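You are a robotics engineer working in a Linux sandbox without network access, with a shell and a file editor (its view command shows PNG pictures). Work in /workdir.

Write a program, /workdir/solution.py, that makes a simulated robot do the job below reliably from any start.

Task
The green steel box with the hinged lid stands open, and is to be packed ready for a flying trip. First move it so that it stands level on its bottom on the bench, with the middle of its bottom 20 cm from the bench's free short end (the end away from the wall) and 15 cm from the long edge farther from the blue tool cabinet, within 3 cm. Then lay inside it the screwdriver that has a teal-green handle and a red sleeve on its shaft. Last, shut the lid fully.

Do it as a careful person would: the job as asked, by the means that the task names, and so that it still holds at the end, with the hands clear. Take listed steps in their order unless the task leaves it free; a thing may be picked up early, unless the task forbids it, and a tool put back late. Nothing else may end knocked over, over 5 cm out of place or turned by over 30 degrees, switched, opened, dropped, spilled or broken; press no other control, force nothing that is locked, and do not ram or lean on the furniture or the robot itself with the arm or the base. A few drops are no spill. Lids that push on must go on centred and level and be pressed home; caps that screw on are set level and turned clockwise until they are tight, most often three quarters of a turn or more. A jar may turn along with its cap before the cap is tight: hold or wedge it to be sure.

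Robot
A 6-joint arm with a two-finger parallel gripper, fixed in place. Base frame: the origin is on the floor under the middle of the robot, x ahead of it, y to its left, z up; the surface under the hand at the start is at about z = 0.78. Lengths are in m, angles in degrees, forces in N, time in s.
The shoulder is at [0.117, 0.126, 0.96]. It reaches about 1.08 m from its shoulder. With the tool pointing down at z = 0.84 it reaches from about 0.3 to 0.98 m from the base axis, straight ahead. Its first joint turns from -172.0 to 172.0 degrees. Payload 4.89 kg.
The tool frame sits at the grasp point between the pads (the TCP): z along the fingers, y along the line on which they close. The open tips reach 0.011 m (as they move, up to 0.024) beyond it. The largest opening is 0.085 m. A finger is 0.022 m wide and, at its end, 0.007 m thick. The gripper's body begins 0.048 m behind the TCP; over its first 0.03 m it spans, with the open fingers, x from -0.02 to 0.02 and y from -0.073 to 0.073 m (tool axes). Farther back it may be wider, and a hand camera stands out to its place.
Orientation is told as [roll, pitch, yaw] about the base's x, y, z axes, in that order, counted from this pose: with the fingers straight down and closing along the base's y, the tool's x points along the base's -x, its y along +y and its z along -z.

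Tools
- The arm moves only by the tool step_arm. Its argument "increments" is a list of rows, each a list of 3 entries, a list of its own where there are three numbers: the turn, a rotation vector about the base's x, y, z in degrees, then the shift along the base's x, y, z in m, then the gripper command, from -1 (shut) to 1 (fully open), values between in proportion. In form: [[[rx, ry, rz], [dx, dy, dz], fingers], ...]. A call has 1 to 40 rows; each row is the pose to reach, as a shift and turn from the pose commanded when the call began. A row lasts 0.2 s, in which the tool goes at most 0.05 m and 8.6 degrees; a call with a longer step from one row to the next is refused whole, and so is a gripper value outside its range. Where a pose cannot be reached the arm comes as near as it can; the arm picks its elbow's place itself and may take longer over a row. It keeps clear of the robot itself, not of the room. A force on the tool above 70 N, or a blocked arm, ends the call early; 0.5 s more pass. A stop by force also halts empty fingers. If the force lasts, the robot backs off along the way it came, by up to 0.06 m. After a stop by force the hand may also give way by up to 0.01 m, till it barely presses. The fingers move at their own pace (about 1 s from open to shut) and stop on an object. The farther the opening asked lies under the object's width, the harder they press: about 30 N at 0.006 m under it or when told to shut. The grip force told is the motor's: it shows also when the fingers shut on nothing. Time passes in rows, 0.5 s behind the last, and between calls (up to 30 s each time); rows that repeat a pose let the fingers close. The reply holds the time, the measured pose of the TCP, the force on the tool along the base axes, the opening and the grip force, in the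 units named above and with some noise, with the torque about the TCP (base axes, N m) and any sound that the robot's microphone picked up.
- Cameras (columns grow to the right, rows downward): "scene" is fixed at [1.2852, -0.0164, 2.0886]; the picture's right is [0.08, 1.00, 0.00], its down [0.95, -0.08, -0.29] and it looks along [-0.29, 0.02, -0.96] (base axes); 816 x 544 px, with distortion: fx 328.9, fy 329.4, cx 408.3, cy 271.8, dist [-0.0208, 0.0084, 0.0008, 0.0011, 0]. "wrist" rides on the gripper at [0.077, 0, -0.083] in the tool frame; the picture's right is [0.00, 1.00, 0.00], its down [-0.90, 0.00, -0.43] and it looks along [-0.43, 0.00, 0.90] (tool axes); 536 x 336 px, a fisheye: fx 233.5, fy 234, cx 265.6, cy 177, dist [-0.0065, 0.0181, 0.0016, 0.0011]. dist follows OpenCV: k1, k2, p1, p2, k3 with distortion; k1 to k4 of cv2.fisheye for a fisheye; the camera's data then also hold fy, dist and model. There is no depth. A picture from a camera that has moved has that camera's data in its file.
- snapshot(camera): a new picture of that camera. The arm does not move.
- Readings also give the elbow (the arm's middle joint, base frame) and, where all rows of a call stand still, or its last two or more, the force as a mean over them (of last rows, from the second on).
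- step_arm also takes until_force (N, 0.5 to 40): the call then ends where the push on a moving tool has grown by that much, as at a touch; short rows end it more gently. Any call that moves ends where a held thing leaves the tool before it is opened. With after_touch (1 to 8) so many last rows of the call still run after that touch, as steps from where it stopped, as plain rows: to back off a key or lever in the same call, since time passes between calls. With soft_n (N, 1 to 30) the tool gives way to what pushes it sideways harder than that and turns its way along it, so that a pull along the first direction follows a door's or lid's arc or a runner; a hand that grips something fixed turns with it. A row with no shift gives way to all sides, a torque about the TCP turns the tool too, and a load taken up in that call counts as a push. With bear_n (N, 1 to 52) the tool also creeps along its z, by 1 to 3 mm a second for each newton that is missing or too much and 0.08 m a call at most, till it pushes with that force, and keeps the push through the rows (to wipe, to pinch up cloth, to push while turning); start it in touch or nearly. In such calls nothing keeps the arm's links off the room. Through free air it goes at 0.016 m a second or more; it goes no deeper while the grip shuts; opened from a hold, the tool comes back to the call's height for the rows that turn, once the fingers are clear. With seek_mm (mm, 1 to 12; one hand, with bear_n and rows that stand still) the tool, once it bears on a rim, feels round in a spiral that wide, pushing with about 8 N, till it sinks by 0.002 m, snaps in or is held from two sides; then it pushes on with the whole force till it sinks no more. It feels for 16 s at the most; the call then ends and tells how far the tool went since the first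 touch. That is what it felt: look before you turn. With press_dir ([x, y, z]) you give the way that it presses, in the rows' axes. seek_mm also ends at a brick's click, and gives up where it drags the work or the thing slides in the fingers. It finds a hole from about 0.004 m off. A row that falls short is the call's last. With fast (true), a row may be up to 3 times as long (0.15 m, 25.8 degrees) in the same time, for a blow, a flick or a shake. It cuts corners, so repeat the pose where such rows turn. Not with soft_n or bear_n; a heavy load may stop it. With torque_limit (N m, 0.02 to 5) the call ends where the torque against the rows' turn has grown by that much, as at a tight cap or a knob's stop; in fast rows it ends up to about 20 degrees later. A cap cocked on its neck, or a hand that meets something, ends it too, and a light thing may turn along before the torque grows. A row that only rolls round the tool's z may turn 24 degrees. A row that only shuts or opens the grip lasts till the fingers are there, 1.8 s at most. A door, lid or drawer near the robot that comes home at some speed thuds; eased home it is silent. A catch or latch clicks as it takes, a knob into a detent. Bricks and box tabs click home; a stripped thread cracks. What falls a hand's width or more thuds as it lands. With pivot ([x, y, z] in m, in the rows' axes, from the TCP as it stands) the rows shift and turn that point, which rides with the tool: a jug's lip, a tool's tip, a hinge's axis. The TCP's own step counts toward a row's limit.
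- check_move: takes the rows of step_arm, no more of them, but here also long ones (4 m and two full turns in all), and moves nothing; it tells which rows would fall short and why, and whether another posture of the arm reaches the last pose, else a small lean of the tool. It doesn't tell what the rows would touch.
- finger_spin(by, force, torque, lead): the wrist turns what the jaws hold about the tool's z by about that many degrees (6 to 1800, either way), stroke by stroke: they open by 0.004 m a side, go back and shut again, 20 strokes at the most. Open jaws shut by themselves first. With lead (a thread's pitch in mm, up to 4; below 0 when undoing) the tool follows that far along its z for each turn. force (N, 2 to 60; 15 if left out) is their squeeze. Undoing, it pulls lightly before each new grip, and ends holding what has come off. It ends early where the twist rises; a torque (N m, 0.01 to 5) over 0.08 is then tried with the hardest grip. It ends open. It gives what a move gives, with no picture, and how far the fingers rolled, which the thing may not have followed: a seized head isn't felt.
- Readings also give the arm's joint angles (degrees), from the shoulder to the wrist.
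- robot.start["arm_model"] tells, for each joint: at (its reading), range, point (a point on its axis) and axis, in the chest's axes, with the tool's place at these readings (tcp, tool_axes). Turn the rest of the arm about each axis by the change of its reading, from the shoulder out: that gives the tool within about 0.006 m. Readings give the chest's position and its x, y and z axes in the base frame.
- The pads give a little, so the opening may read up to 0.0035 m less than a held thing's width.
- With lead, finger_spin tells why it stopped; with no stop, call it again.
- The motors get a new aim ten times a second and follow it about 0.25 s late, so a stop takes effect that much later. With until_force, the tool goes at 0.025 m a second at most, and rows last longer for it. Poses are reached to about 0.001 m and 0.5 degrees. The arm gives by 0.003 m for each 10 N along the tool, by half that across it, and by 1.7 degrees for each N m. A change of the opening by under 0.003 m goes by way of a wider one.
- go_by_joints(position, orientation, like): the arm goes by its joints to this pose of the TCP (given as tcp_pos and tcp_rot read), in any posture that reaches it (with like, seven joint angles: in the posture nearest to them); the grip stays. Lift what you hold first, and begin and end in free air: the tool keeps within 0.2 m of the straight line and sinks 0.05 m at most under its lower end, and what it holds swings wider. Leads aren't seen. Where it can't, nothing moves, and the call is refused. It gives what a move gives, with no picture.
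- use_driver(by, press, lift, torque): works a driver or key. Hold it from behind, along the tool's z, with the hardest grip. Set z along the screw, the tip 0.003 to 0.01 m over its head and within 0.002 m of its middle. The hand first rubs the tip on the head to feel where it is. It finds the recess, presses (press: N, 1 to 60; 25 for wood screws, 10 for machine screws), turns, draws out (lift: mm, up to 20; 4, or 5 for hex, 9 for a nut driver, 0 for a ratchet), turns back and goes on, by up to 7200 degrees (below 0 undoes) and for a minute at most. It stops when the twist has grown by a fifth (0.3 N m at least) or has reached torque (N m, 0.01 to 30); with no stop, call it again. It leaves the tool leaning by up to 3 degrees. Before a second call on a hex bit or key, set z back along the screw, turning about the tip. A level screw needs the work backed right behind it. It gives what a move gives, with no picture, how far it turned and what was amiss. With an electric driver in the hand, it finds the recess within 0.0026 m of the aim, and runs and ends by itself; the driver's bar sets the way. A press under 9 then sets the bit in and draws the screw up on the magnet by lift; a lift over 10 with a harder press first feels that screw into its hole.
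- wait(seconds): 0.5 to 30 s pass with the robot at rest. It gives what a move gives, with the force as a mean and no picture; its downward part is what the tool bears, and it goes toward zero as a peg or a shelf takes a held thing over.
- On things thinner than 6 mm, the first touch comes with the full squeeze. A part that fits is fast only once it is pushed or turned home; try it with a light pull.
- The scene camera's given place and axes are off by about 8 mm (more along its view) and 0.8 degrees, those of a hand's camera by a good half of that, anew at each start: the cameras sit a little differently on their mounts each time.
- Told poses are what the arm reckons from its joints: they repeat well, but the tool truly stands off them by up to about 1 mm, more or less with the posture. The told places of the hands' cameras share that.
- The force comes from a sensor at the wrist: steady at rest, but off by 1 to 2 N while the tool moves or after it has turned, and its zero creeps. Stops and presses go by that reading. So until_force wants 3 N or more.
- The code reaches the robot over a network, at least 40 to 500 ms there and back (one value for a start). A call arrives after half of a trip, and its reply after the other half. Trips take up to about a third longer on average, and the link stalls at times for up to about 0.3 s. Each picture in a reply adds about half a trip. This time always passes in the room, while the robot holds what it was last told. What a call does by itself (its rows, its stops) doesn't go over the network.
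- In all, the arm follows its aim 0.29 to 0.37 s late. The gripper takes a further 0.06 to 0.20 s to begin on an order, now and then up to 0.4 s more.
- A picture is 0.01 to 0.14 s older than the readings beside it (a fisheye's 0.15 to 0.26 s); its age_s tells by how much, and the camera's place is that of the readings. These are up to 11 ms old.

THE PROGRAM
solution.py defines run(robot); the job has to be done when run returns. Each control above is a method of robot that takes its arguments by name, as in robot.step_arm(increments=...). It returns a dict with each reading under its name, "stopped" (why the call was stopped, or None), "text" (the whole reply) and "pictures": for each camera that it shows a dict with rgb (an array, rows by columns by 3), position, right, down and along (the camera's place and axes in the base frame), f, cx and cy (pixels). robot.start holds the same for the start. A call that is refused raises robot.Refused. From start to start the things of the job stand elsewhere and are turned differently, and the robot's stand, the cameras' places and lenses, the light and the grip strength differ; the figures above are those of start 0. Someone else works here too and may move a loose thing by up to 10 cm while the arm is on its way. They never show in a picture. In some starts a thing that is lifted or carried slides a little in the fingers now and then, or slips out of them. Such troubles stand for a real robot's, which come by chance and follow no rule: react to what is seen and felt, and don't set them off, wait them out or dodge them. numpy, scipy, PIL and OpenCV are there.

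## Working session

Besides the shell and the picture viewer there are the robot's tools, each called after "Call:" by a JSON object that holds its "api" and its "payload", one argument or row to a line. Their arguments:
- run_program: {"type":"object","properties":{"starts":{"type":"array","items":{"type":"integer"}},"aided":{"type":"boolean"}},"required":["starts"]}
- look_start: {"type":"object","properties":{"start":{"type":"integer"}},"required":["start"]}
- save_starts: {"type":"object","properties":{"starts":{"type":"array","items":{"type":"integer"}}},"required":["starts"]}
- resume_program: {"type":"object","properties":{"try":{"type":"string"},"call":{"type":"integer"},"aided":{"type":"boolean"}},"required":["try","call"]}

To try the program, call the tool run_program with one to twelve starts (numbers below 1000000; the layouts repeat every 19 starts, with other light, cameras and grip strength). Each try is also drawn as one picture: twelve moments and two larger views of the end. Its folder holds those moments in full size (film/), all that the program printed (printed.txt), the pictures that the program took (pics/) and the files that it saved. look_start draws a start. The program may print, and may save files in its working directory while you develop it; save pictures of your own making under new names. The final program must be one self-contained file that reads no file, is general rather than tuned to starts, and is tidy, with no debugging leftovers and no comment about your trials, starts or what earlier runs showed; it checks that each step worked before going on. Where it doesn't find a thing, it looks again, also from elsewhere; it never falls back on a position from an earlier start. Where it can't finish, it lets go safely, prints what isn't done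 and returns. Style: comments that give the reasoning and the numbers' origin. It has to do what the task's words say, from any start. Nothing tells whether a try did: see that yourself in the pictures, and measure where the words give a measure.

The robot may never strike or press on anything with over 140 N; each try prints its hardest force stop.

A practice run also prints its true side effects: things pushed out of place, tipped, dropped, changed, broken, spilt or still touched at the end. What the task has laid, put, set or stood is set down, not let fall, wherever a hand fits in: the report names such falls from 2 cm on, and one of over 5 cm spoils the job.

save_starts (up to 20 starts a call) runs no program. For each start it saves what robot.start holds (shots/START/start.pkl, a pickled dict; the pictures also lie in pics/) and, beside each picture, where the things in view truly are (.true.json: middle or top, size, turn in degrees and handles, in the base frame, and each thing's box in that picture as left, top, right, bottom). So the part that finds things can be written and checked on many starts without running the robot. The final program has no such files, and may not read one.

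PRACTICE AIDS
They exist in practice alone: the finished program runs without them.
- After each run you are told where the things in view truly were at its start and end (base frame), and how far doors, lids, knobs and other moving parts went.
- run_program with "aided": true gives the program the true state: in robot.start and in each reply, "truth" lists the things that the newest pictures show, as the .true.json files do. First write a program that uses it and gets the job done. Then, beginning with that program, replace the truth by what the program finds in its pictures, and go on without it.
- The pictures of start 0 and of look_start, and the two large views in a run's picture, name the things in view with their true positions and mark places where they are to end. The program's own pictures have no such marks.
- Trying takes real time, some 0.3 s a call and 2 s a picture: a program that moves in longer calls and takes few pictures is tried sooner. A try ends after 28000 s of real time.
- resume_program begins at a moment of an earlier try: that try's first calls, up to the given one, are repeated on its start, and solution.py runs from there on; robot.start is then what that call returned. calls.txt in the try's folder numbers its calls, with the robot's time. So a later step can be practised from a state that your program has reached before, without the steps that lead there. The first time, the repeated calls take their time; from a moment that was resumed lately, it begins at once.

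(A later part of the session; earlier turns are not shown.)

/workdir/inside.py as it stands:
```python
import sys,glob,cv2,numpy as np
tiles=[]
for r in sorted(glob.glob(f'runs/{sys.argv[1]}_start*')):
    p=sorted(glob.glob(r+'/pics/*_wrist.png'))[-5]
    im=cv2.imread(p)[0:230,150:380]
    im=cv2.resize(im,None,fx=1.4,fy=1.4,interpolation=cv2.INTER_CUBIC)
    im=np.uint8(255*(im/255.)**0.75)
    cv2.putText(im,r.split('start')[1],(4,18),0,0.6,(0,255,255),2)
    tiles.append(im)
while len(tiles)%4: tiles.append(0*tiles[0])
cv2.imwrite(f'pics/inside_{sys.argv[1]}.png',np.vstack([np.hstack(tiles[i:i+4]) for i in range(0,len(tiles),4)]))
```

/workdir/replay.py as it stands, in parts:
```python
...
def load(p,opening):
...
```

Call:
{"api": "run_program", "payload": {
  "starts": [38010,38011,38012,38013,38014,38015,38016,38017,38018,38028],
  "aided": false
}}

```text
start 38010: the program ran to its end; ended at 214 s after 106 calls; force stops 0; side effects: none; picture: runs/034_start38010/film.png
truly, at the start (base frame, m): steel battery box middle [0.969, -0.09, 0.817], turned 0.0 degrees; bare bench edge top [1.03, -0.025, 0.78], turned 180.0 degrees; teal screwdriver middle [0.552, 0.512, 0.791], turned 77.0 degrees; steel battery box top [0.969, -0.09, 0.783], turned 0.0 degrees; battery box lid middle [0.969, 0.003, 0.927], turned to 105.0 degrees (shut 0.0, open 105.0)
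truly, at the end (base frame, m): steel battery box middle [0.607, -0.001, 0.817], turned -179.0 degrees; bare bench edge top [1.03, -0.025, 0.78], turned 180.0 degrees; battery box lid middle [0.607, 0.001, 0.859], turned to -0.0 degrees (shut 0.0, open 105.0); orange left-turning propeller middle [0.85, 0.176, 0.783], turned -81.0 degrees
truly, parts that move: battery box lid turns from 0 (shut) to 105 (open) degrees: 105 at the start, -0 to 105 on the way, -0 at the end; transmitter model wheel turns from 0 (shut) to 360 (open) degrees: -0 at the start, -0 to -0 on the way, -0 at the end; roll stick turns from 0 (shut) to 22 (open) degrees: -0 at the start, -0 to -0 on the way, -0 at the end; pitch stick turns from 0 (shut) to 24 (open) degrees: -0.1 at the start, -0.1 to -0.1 on the way, -0.1 at the end; transmitter select key slides from 0 (shut) to 1 (open) mm: -0 at the start, -0 to -0 on the way, -0 at the end; front right motor turns from 0 (shut) to 360 (open) degrees: -0 at the start, -0 to -0 on the way, -0 at the end
Done: the box stands 1 mm from its place, with the screwdriver inside and the lid shut.

start 38011: the program ran to its end; ended at 248 s after 109 calls; force stops 0; side effects: none; picture: runs/034_start38011/film.png
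truly, at the start (base frame, m): steel battery box middle [0.879, -0.1, 0.817], turned 0.0 degrees; bare bench edge top [1.08, -0.075, 0.78], turned 180.0 degrees; teal screwdriver middle [0.602, 0.462, 0.791], turned 77.0 degrees; steel battery box top [0.879, -0.1, 0.783], turned 0.0 degrees; battery box lid middle [0.879, -0.007, 0.927], turned to 105.0 degrees (shut 0.0, open 105.0)
truly, at the end (base frame, m): steel battery box middle [0.659, -0.05, 0.817], turned -179.0 degrees; bare bench edge top [1.08, -0.075, 0.78], turned 180.0 degrees; battery box lid middle [0.659, -0.047, 0.859], turned to -0.0 degrees (shut 0.0, open 105.0); orange left-turning propeller middle [0.9, 0.125, 0.783], turned -81.0 degrees
truly, parts that move: battery box lid turns from 0 (shut) to 105 (open) degrees: 105 at the start, -0 to 105 on the way, -0 at the end; roll stick turns from 0 (shut) to 22 (open) degrees: -0 at the start, -0 to -0 on the way, -0 at the end; transmitter model wheel turns from 0 (shut) to 360 (open) degrees: -0 at the start, -0 to -0 on the way, -0 at the end; pitch stick turns from 0 (shut) to 24 (open) degrees: -0.1 at the start, -0.1 to -0.1 on the way, -0.1 at the end; front right motor turns from 0 (shut) to 360 (open) degrees: -0 at the start, -0 to -0 on the way, -0 at the end
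Done: the box stands 3 mm from its place, with the screwdriver inside and the lid shut.

start 38012: the program ran to its end; ended at 233 s after 109 calls; force stops 0; side effects: none; picture: runs/034_start38012/film.png
truly, at the start (base frame, m): steel battery box middle [0.792, -0.138, 0.817], turned 0.0 degrees; bare bench edge top [1.08, -0.075, 0.78], turned 180.0 degrees; teal screwdriver middle [0.602, 0.462, 0.791], turned 77.0 degrees; steel battery box top [0.792, -0.138, 0.783], turned 0.0 degrees; battery box lid middle [0.792, -0.045, 0.927], turned to 105.0 degrees (shut 0.0, open 105.0)
truly, at the end (base frame, m): steel battery box middle [0.659, -0.049, 0.817], turned -179.0 degrees; bare bench edge top [1.08, -0.075, 0.78], turned 180.0 degrees; battery box lid middle [0.659, -0.047, 0.859], turned to -0.0 degrees (shut 0.0, open 105.0); orange left-turning propeller middle [0.9, 0.125, 0.783], turned -81.0 degrees
truly, parts that move: battery box lid turns from 0 (shut) to 105 (open) degrees: 105 at the start, -0 to 105 on the way, -0 at the end; roll stick turns from 0 (shut) to 22 (open) degrees: -0 at the start, -0 to -0 on the way, -0 at the end; transmitter model wheel turns from 0 (shut) to 360 (open) degrees: -0 at the start, -0 to -0 on the way, -0 at the end; pitch stick turns from 0 (shut) to 24 (open) degrees: -0.1 at the start, -0.1 to -0.1 on the way, -0.1 at the end; transmitter select key slides from 0 (shut) to 1 (open) mm: -0 at the start, -0 to -0 on the way, -0 at the end; front right motor turns from 0 (shut) to 360 (open) degrees: -0 at the start, -0 to -0 on the way, -0 at the end
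Done: the box stands 2 mm from its place, with the screwdriver inside and the lid shut.

start 38013: the program ran to its end; ended at 303 s after 162 calls; force stops 0; side effects: none; picture: runs/034_start38013/film.png
truly, at the start (base frame, m): steel battery box middle [1.009, -0.182, 0.817], turned 0.0 degrees; bare bench edge top [1.03, -0.125, 0.78], turned 180.0 degrees; teal screwdriver middle [0.552, 0.412, 0.791], turned 77.0 degrees; steel battery box top [1.009, -0.182, 0.783], turned 0.0 degrees; battery box lid middle [1.009, -0.089, 0.927], turned to 105.0 degrees (shut 0.0, open 105.0); red screwdriver middle [0.637, 0.201, 0.792], turned -95.0 degrees
truly, at the end (base frame, m): steel battery box middle [0.61, -0.092, 0.817], turned -179.0 degrees; bare bench edge top [1.03, -0.125, 0.78], turned 180.0 degrees; battery box lid middle [0.609, -0.09, 0.859], turned to -0.0 degrees (shut 0.0, open 105.0); orange left-turning propeller middle [0.85, 0.076, 0.783], turned -81.0 degrees
truly, parts that move: battery box lid turns from 0 (shut) to 105 (open) degrees: 105 at the start, -0 to 105 on the way, -0 at the end; roll stick turns from 0 (shut) to 22 (open) degrees: -0 at the start, -0 to -0 on the way, -0 at the end; transmitter model wheel turns from 0 (shut) to 360 (open) degrees: -0 at the start, -0 to -0 on the way, -0 at the end; pitch stick turns from 0 (shut) to 24 (open) degrees: -0.1 at the start, -0.1 to -0.1 on the way, -0.1 at the end; beeper switch turns from -16 (shut) to 16 (open) degrees: -16 at the start, -16 to -16 on the way, -16 at the end; transmitter select key slides from 0 (shut) to 1 (open) mm: -0 at the start, -0 to -0 on the way, -0 at the end; front right motor turns from 0 (shut) to 360 (open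) degrees: -0 at the start, -0 to -0 on the way, -0 at the end
Looking again: the box did not come up with the hand.
Looking again: a move was cut short (stopped in row 15: the held thing left the tool; the commanded pose is now the measured one).
Done: the box stands 6 mm from its place, with the screwdriver inside and the lid shut.

start 38014: the program ran to its end; ended at 229 s after 119 calls; force stops 0; side effects: none; picture: runs/034_start38014/film.png
truly, at the start (base frame, m): steel battery box middle [1.02, -0.034, 0.817], turned 0.0 degrees; bare bench edge top [1.03, -0.025, 0.78], turned 180.0 degrees; teal screwdriver middle [0.552, 0.512, 0.791], turned 77.0 degrees; steel battery box top [1.02, -0.034, 0.783], turned 0.0 degrees; battery box lid middle [1.02, 0.059, 0.927], turned to 105.0 degrees (shut 0.0, open 105.0); blue screwdriver middle [0.465, 0.483, 0.792], turned -109.0 degrees; steel tweezers middle [0.571, 0.372, 0.782], turned -174.0 degrees; grey nut driver middle [0.512, 0.474, 0.792], turned -102.0 degrees; striped hex driver middle [0.566, 0.431, 0.787], turned -82.0 degrees
truly, at the end (base frame, m): bare bench edge top [1.03, -0.025, 0.78], turned 180.0 degrees; battery box lid middle [0.609, 0.004, 0.859], turned to -0.0 degrees (shut 0.0, open 105.0); orange left-turning propeller middle [0.85, 0.176, 0.783], turned -81.0 degrees
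truly, parts that move: battery box lid turns from 0 (shut) to 105 (open) degrees: 105 at the start, -0 to 105 on the way, -0 at the end; transmitter model wheel turns from 0 (shut) to 360 (open) degrees: -0 at the start, -0 to -0 on the way, -0 at the end; roll stick turns from 0 (shut) to 22 (open) degrees: -0 at the start, -0 to -0 on the way, -0 at the end; pitch stick turns from 0 (shut) to 24 (open) degrees: -0.1 at the start, -0.1 to -0.1 on the way, -0.1 at the end; transmitter select key slides from 0 (shut) to 1 (open) mm: -0 at the start, -0 to -0 on the way, -0 at the end; beeper switch turns from -16 (shut) to 16 (open) degrees: -16 at the start, -16 to -16 on the way, -16 at the end; front right motor turns from 0 (shut) to 360 (open) degrees: -0 at the start, -0 to -0 on the way, -0 at the end
Done: the box stands 4 mm from its place, with the screwdriver inside and the lid shut.

start 38015: the program ran to its end; ended at 245 s after 117 calls; force stops 0; side effects: none; picture: runs/034_start38015/film.png
truly, at the start (base frame, m): steel battery box middle [0.782, -0.063, 0.817], turned 0.0 degrees; bare bench edge top [1.03, -0.025, 0.78], turned 180.0 degrees; teal screwdriver middle [0.552, 0.512, 0.791], turned 77.0 degrees; steel battery box top [0.782, -0.063, 0.783], turned 0.0 degrees; battery box lid middle [0.782, 0.03, 0.927], turned to 105.0 degrees (shut 0.0, open 105.0); steel tweezers middle [0.571, 0.372, 0.782], turned -174.0 degrees
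truly, at the end (base frame, m): bare bench edge top [1.03, -0.025, 0.78], turned 180.0 degrees; battery box lid middle [0.613, 0.008, 0.859], turned to -0.0 degrees (shut 0.0, open 105.0); orange left-turning propeller middle [0.85, 0.175, 0.783], turned -81.0 degrees
truly, parts that move: battery box lid turns from 0 (shut) to 105 (open) degrees: 105 at the start, -0 to 105 on the way, -0 at the end; transmitter model wheel turns from 0 (shut) to 360 (open) degrees: -0 at the start, -0 to -0 on the way, -0 at the end; roll stick turns from 0 (shut) to 22 (open) degrees: -0 at the start, -0 to -0 on the way, -0 at the end; pitch stick turns from 0 (shut) to 24 (open) degrees: -0.1 at the start, -0.1 to -0.1 on the way, -0.1 at the end; transmitter select key slides from 0 (shut) to 1 (open) mm: -0 at the start, -0 to -0 on the way, -0 at the end; beeper switch turns from -16 (shut) to 16 (open) degrees: -16 at the start, -16 to -16 on the way, -16 at the end; front right motor turns from 0 (shut) to 360 (open) degrees: -0 at the start, -0 to -0 on the way, -0 at the end
Looking again: the box is no longer where it was.
Done: the box stands 6 mm from its place, with the screwdriver inside and the lid shut.

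start 38016: the program ran to its end; ended at 256 s after 132 calls; force stops 0; side effects: none; picture: runs/034_start38016/film.png
truly, at the start (base frame, m): steel battery box middle [1.051, -0.064, 0.817], turned 0.0 degrees; bare bench edge top [1.08, -0.025, 0.78], turned 180.0 degrees; teal screwdriver middle [0.602, 0.512, 0.791], turned 77.0 degrees; steel battery box top [1.051, -0.064, 0.783], turned 0.0 degrees; battery box lid middle [1.051, 0.029, 0.927], turned to 105.0 degrees (shut 0.0, open 105.0)
truly, at the end (base frame, m): steel battery box middle [0.658, 0.0, 0.817], turned -179.0 degrees; bare bench edge top [1.08, -0.025, 0.78], turned 180.0 degrees; battery box lid middle [0.658, 0.003, 0.859], turned to -0.0 degrees (shut 0.0, open 105.0); orange left-turning propeller middle [0.9, 0.176, 0.783], turned -81.0 degrees
truly, parts that move: battery box lid turns from 0 (shut) to 105 (open) degrees: 105 at the start, -0 to 105 on the way, -0 at the end; roll stick turns from 0 (shut) to 22 (open) degrees: -0 at the start, -0 to -0 on the way, -0 at the end; transmitter model wheel turns from 0 (shut) to 360 (open) degrees: -0 at the start, -0 to -0 on the way, -0 at the end; beeper switch turns from -16 (shut) to 16 (open) degrees: -16 at the start, -16 to -16 on the way, -16 at the end; pitch stick turns from 0 (shut) to 24 (open) degrees: -0.1 at the start, -0.1 to -0.1 on the way, -0.1 at the end; throttle stick turns from -24 (shut) to 24 (open) degrees: -24 at the start, -24 to -24 on the way, -24 at the end; front right motor turns from 0 (shut) to 360 (open) degrees: -0 at the start, -0 to -0 on the way, -0 at the end
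Looking again: the box is no longer where it was.
Done: the box stands 1 mm from its place, with the screwdriver inside and the lid shut.

start 38017: the program ran to its end; ended at 189 s after 104 calls; force stops 0; side effects: none; picture: runs/034_start38017/film.png
truly, at the start (base frame, m): steel battery box middle [0.824, -0.101, 0.817], turned 0.0 degrees; bare bench edge top [1.03, -0.025, 0.78], turned 180.0 degrees; teal screwdriver middle [0.552, 0.512, 0.791], turned 77.0 degrees; steel battery box top [0.824, -0.101, 0.783], turned 0.0 degrees; battery box lid middle [0.824, -0.008, 0.927], turned to 105.0 degrees (shut 0.0, open 105.0)
truly, at the end (base frame, m): steel battery box middle [0.606, -0.002, 0.817], turned -179.0 degrees; bare bench edge top [1.03, -0.025, 0.78], turned 180.0 degrees; battery box lid middle [0.606, 0.001, 0.859], turned to -0.0 degrees (shut 0.0, open 105.0); orange left-turning propeller middle [0.85, 0.176, 0.783], turned -81.0 degrees
truly, parts that move: battery box lid turns from 0 (shut) to 105 (open) degrees: 105 at the start, -0 to 105 on the way, -0 at the end; transmitter model wheel turns from 0 (shut) to 360 (open) degrees: -0 at the start, -0 to -0 on the way, -0 at the end; roll stick turns from 0 (shut) to 22 (open) degrees: -0 at the start, -0 to -0 on the way, -0 at the end; pitch stick turns from 0 (shut) to 24 (open) degrees: -0.1 at the start, -0.1 to -0.1 on the way, -0.1 at the end; transmitter select key slides from 0 (shut) to 1 (open) mm: -0 at the start, -0 to -0 on the way, -0 at the end; front right motor turns from 0 (shut) to 360 (open) degrees: -0 at the start, -0 to -0 on the way, -0 at the end
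Done: the box stands 3 mm from its place, with the screwdriver inside and the lid shut.

start 38018: the program ran to its end; ended at 245 s after 130 calls; force stops 0; side effects: none; picture: runs/034_start38018/film.png
truly, at the start (base frame, m): steel battery box middle [0.982, -0.149, 0.817], turned 0.0 degrees; teal screwdriver middle [0.552, 0.462, 0.791], turned 77.0 degrees; steel battery box top [0.982, -0.149, 0.783], turned 0.0 degrees; battery box lid middle [0.982, -0.056, 0.927], turned to 105.0 degrees (shut 0.0, open 105.0)
truly, at the end (base frame, m): bare bench edge top [1.03, -0.075, 0.78], turned 180.0 degrees; battery box lid middle [0.607, -0.045, 0.859], turned to -0.0 degrees (shut 0.0, open 105.0); orange left-turning propeller middle [0.85, 0.125, 0.783], turned -81.0 degrees
truly, parts that move: battery box lid turns from 0 (shut) to 105 (open) degrees: 105 at the start, -0 to 105 on the way, -0 at the end; roll stick turns from 0 (shut) to 22 (open) degrees: -0 at the start, -0 to -0 on the way, -0 at the end; transmitter model wheel turns from 0 (shut) to 360 (open) degrees: -0 at the start, -0 to -0 on the way, -0 at the end; pitch stick turns from 0 (shut) to 24 (open) degrees: -0.1 at the start, -0.1 to -0.1 on the way, -0.1 at the end; transmitter select key slides from 0 (shut) to 1 (open) mm: -0 at the start, -0 to -0 on the way, -0 at the end; front right motor turns from 0 (shut) to 360 (open) degrees: -0 at the start, -0 to -0 on the way, -0 at the end
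Looking again: a move was cut short (stopped in row 9: the held thing left the tool; the commanded pose is now the measured one).
Done: the box stands 7 mm from its place, with the screwdriver inside and the lid shut.

start 38028: the program ran to its end; ended at 235 s after 131 calls; force stops 0; side effects: none; picture: runs/034_start38028/film.png
truly, at the start (base frame, m): steel battery box middle [1.037, -0.125, 0.817], turned 0.0 degrees; bare bench edge top [1.03, -0.125, 0.78], turned 180.0 degrees; teal screwdriver middle [0.552, 0.412, 0.791], turned 77.0 degrees; steel battery box top [1.037, -0.125, 0.783], turned 0.0 degrees; battery box lid middle [1.037, -0.032, 0.927], turned to 105.0 degrees (shut 0.0, open 105.0)
truly, at the end (base frame, m): steel battery box middle [0.61, -0.088, 0.817], turned -180.0 degrees; bare bench edge top [1.03, -0.125, 0.78], turned 180.0 degrees; battery box lid middle [0.61, -0.086, 0.859], turned to -0.0 degrees (shut 0.0, open 105.0); orange left-turning propeller middle [0.85, 0.075, 0.783], turned -81.0 degrees
truly, parts that move: battery box lid turns from 0 (shut) to 105 (open) degrees: 105 at the start, -0 to 105 on the way, -0 at the end; roll stick turns from 0 (shut) to 22 (open) degrees: -0 at the start, -0 to -0 on the way, -0 at the end; transmitter model wheel turns from 0 (shut) to 360 (open) degrees: -0 at the start, -0 to -0 on the way, -0 at the end; pitch stick turns from 0 (shut) to 24 (open) degrees: -0.1 at the start, -0.1 to -0.1 on the way, -0.1 at the end; beeper switch turns from -16 (shut) to 16 (open) degrees: -16 at the start, -16 to -16 on the way, -16 at the end; transmitter select key slides from 0 (shut) to 1 (open) mm: -0 at the start, -0 to -0 on the way, -0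 at the end; front right motor turns from 0 (shut) to 360 (open) degrees: -0 at the start, -0 to -0 on the way, -0 at the end
Looking again: the hand met something on its way into the box.
Done: the box stands 11 mm from its place, with the screwdriver inside and the lid shut.
```

```bash
cd /workdir && python3 inside.py 034; python3 - <<'E'
import math,glob,json,numpy as np,cv2
im=cv2.imread('pics/inside_034.png'); cv2.imwrite('pics/inside_034s.png',cv2.resize(im,None,fx=.7,fy=.7,interpolation=cv2.INTER_AREA))
# where only the shut lid is listed, the box's middle is 2.5 mm to -y of it
d={38010:((.607,-.001),(1.03,-.025)),38011:((.659,-.05),(1.08,-.075)),38012:((.659,-.049),(1.08,-.075)),38013:((.61,-.092),(1.03,-.125)),38014:((.609,.0015),(1.03,-.025)),38015:((.613,.0055),(1.03,-.025)),38016:((.658,0),(1.08,-.025)),38017:((.606,-.002),(1.03,-.025)),38018:((.607,-.0475),(1.03,-.075)),38028:((.61,-.088),(1.03,-.125))}
print({k:round(1000*math.hypot(b[0]-e[0]+.42,b[1]-e[1]-.025),1) for k,(b,e) in d.items()})
for r,a,b in ((38013,4,24),(38015,4,10),(38016,4,12),(38018,7,19),(38028,4,11)):
    print(r,' '.join(f"{p[-14:-11]}:{np.round(json.load(open(p))['position'],2).tolist()}" for p in sorted(glob.glob(f'runs/034_start{r}/pics/*_wrist.json'))[a:b]).replace(', ',','))
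E
```

```text
{38010: 3.2, 38011: 1.0, 38012: 1.4, 38013: 8.0, 38014: 1.8, 38015: 6.3, 38016: 2.0, 38017: 4.5, 38018: 3.9, 38028: 12.0}
38013 015:[0.75,-0.11,1.19] 018:[0.75,-0.18,1.18] 026:[0.83,-0.18,0.94] 035:[0.75,-0.16,1.19] 041:[0.78,-0.21,0.98] 045:[0.78,-0.21,0.92] 058:[0.74,-0.14,1.2] 061:[0.76,-0.17,1.2] 068:[0.78,-0.21,0.98] 072:[0.78,-0.21,0.92] 088:[0.56,-0.1,1.2] 091:[0.53,0.16,1.2] 095:[0.54,0.36,1.04] 100:[0.55,0.39,0.93] 103:[0.55,0.39,0.89] 113:[0.56,0.46,1.04] 118:[0.54,0.4,0.94] 121:[0.54,0.4,0.89] 135:[0.56,-0.09,1.2] 138:[0.54,0.21,1.2]
38015 015:[0.75,-0.01,1.2] 022:[0.68,-0.12,0.98] 028:[0.74,-0.06,1.2] 035:[0.74,-0.11,0.98] 039:[0.74,-0.11,0.92] 064:[0.56,0.0,1.2]
38016 015:[0.75,-0.04,1.18] 022:[0.88,-0.06,0.94] 028:[0.74,-0.06,1.18] 031:[0.74,0.03,1.18] 039:[0.89,0.02,0.94] 048:[0.75,0.02,1.19] 054:[0.84,-0.04,0.98] 058:[0.84,-0.04,0.92]
38018 029:[0.88,-0.2,0.92] 049:[0.56,-0.05,1.2] 053:[0.53,0.21,1.2] 057:[0.54,0.42,1.04] 062:[0.55,0.44,0.94] 066:[0.55,0.44,0.89] 076:[0.56,0.52,1.04] 081:[0.54,0.45,0.93] 085:[0.54,0.45,0.89] 099:[0.56,-0.05,1.2] 102:[0.54,0.26,1.2] 106:[0.57,0.45,1.04]
38028 015:[0.75,-0.08,1.19] 018:[0.74,-0.13,1.18] 026:[0.86,-0.13,0.94] 033:[0.74,-0.12,1.18] 036:[0.74,-0.15,1.17] 044:[0.93,-0.17,0.94] 053:[0.75,-0.14,1.18]
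```

View /workdir/pics/inside_034s.png

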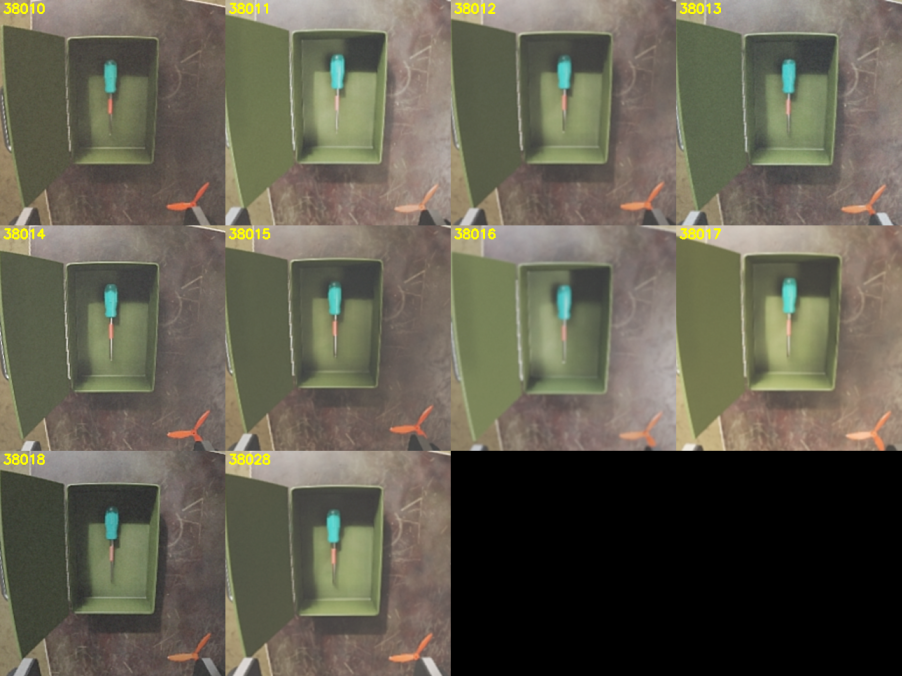

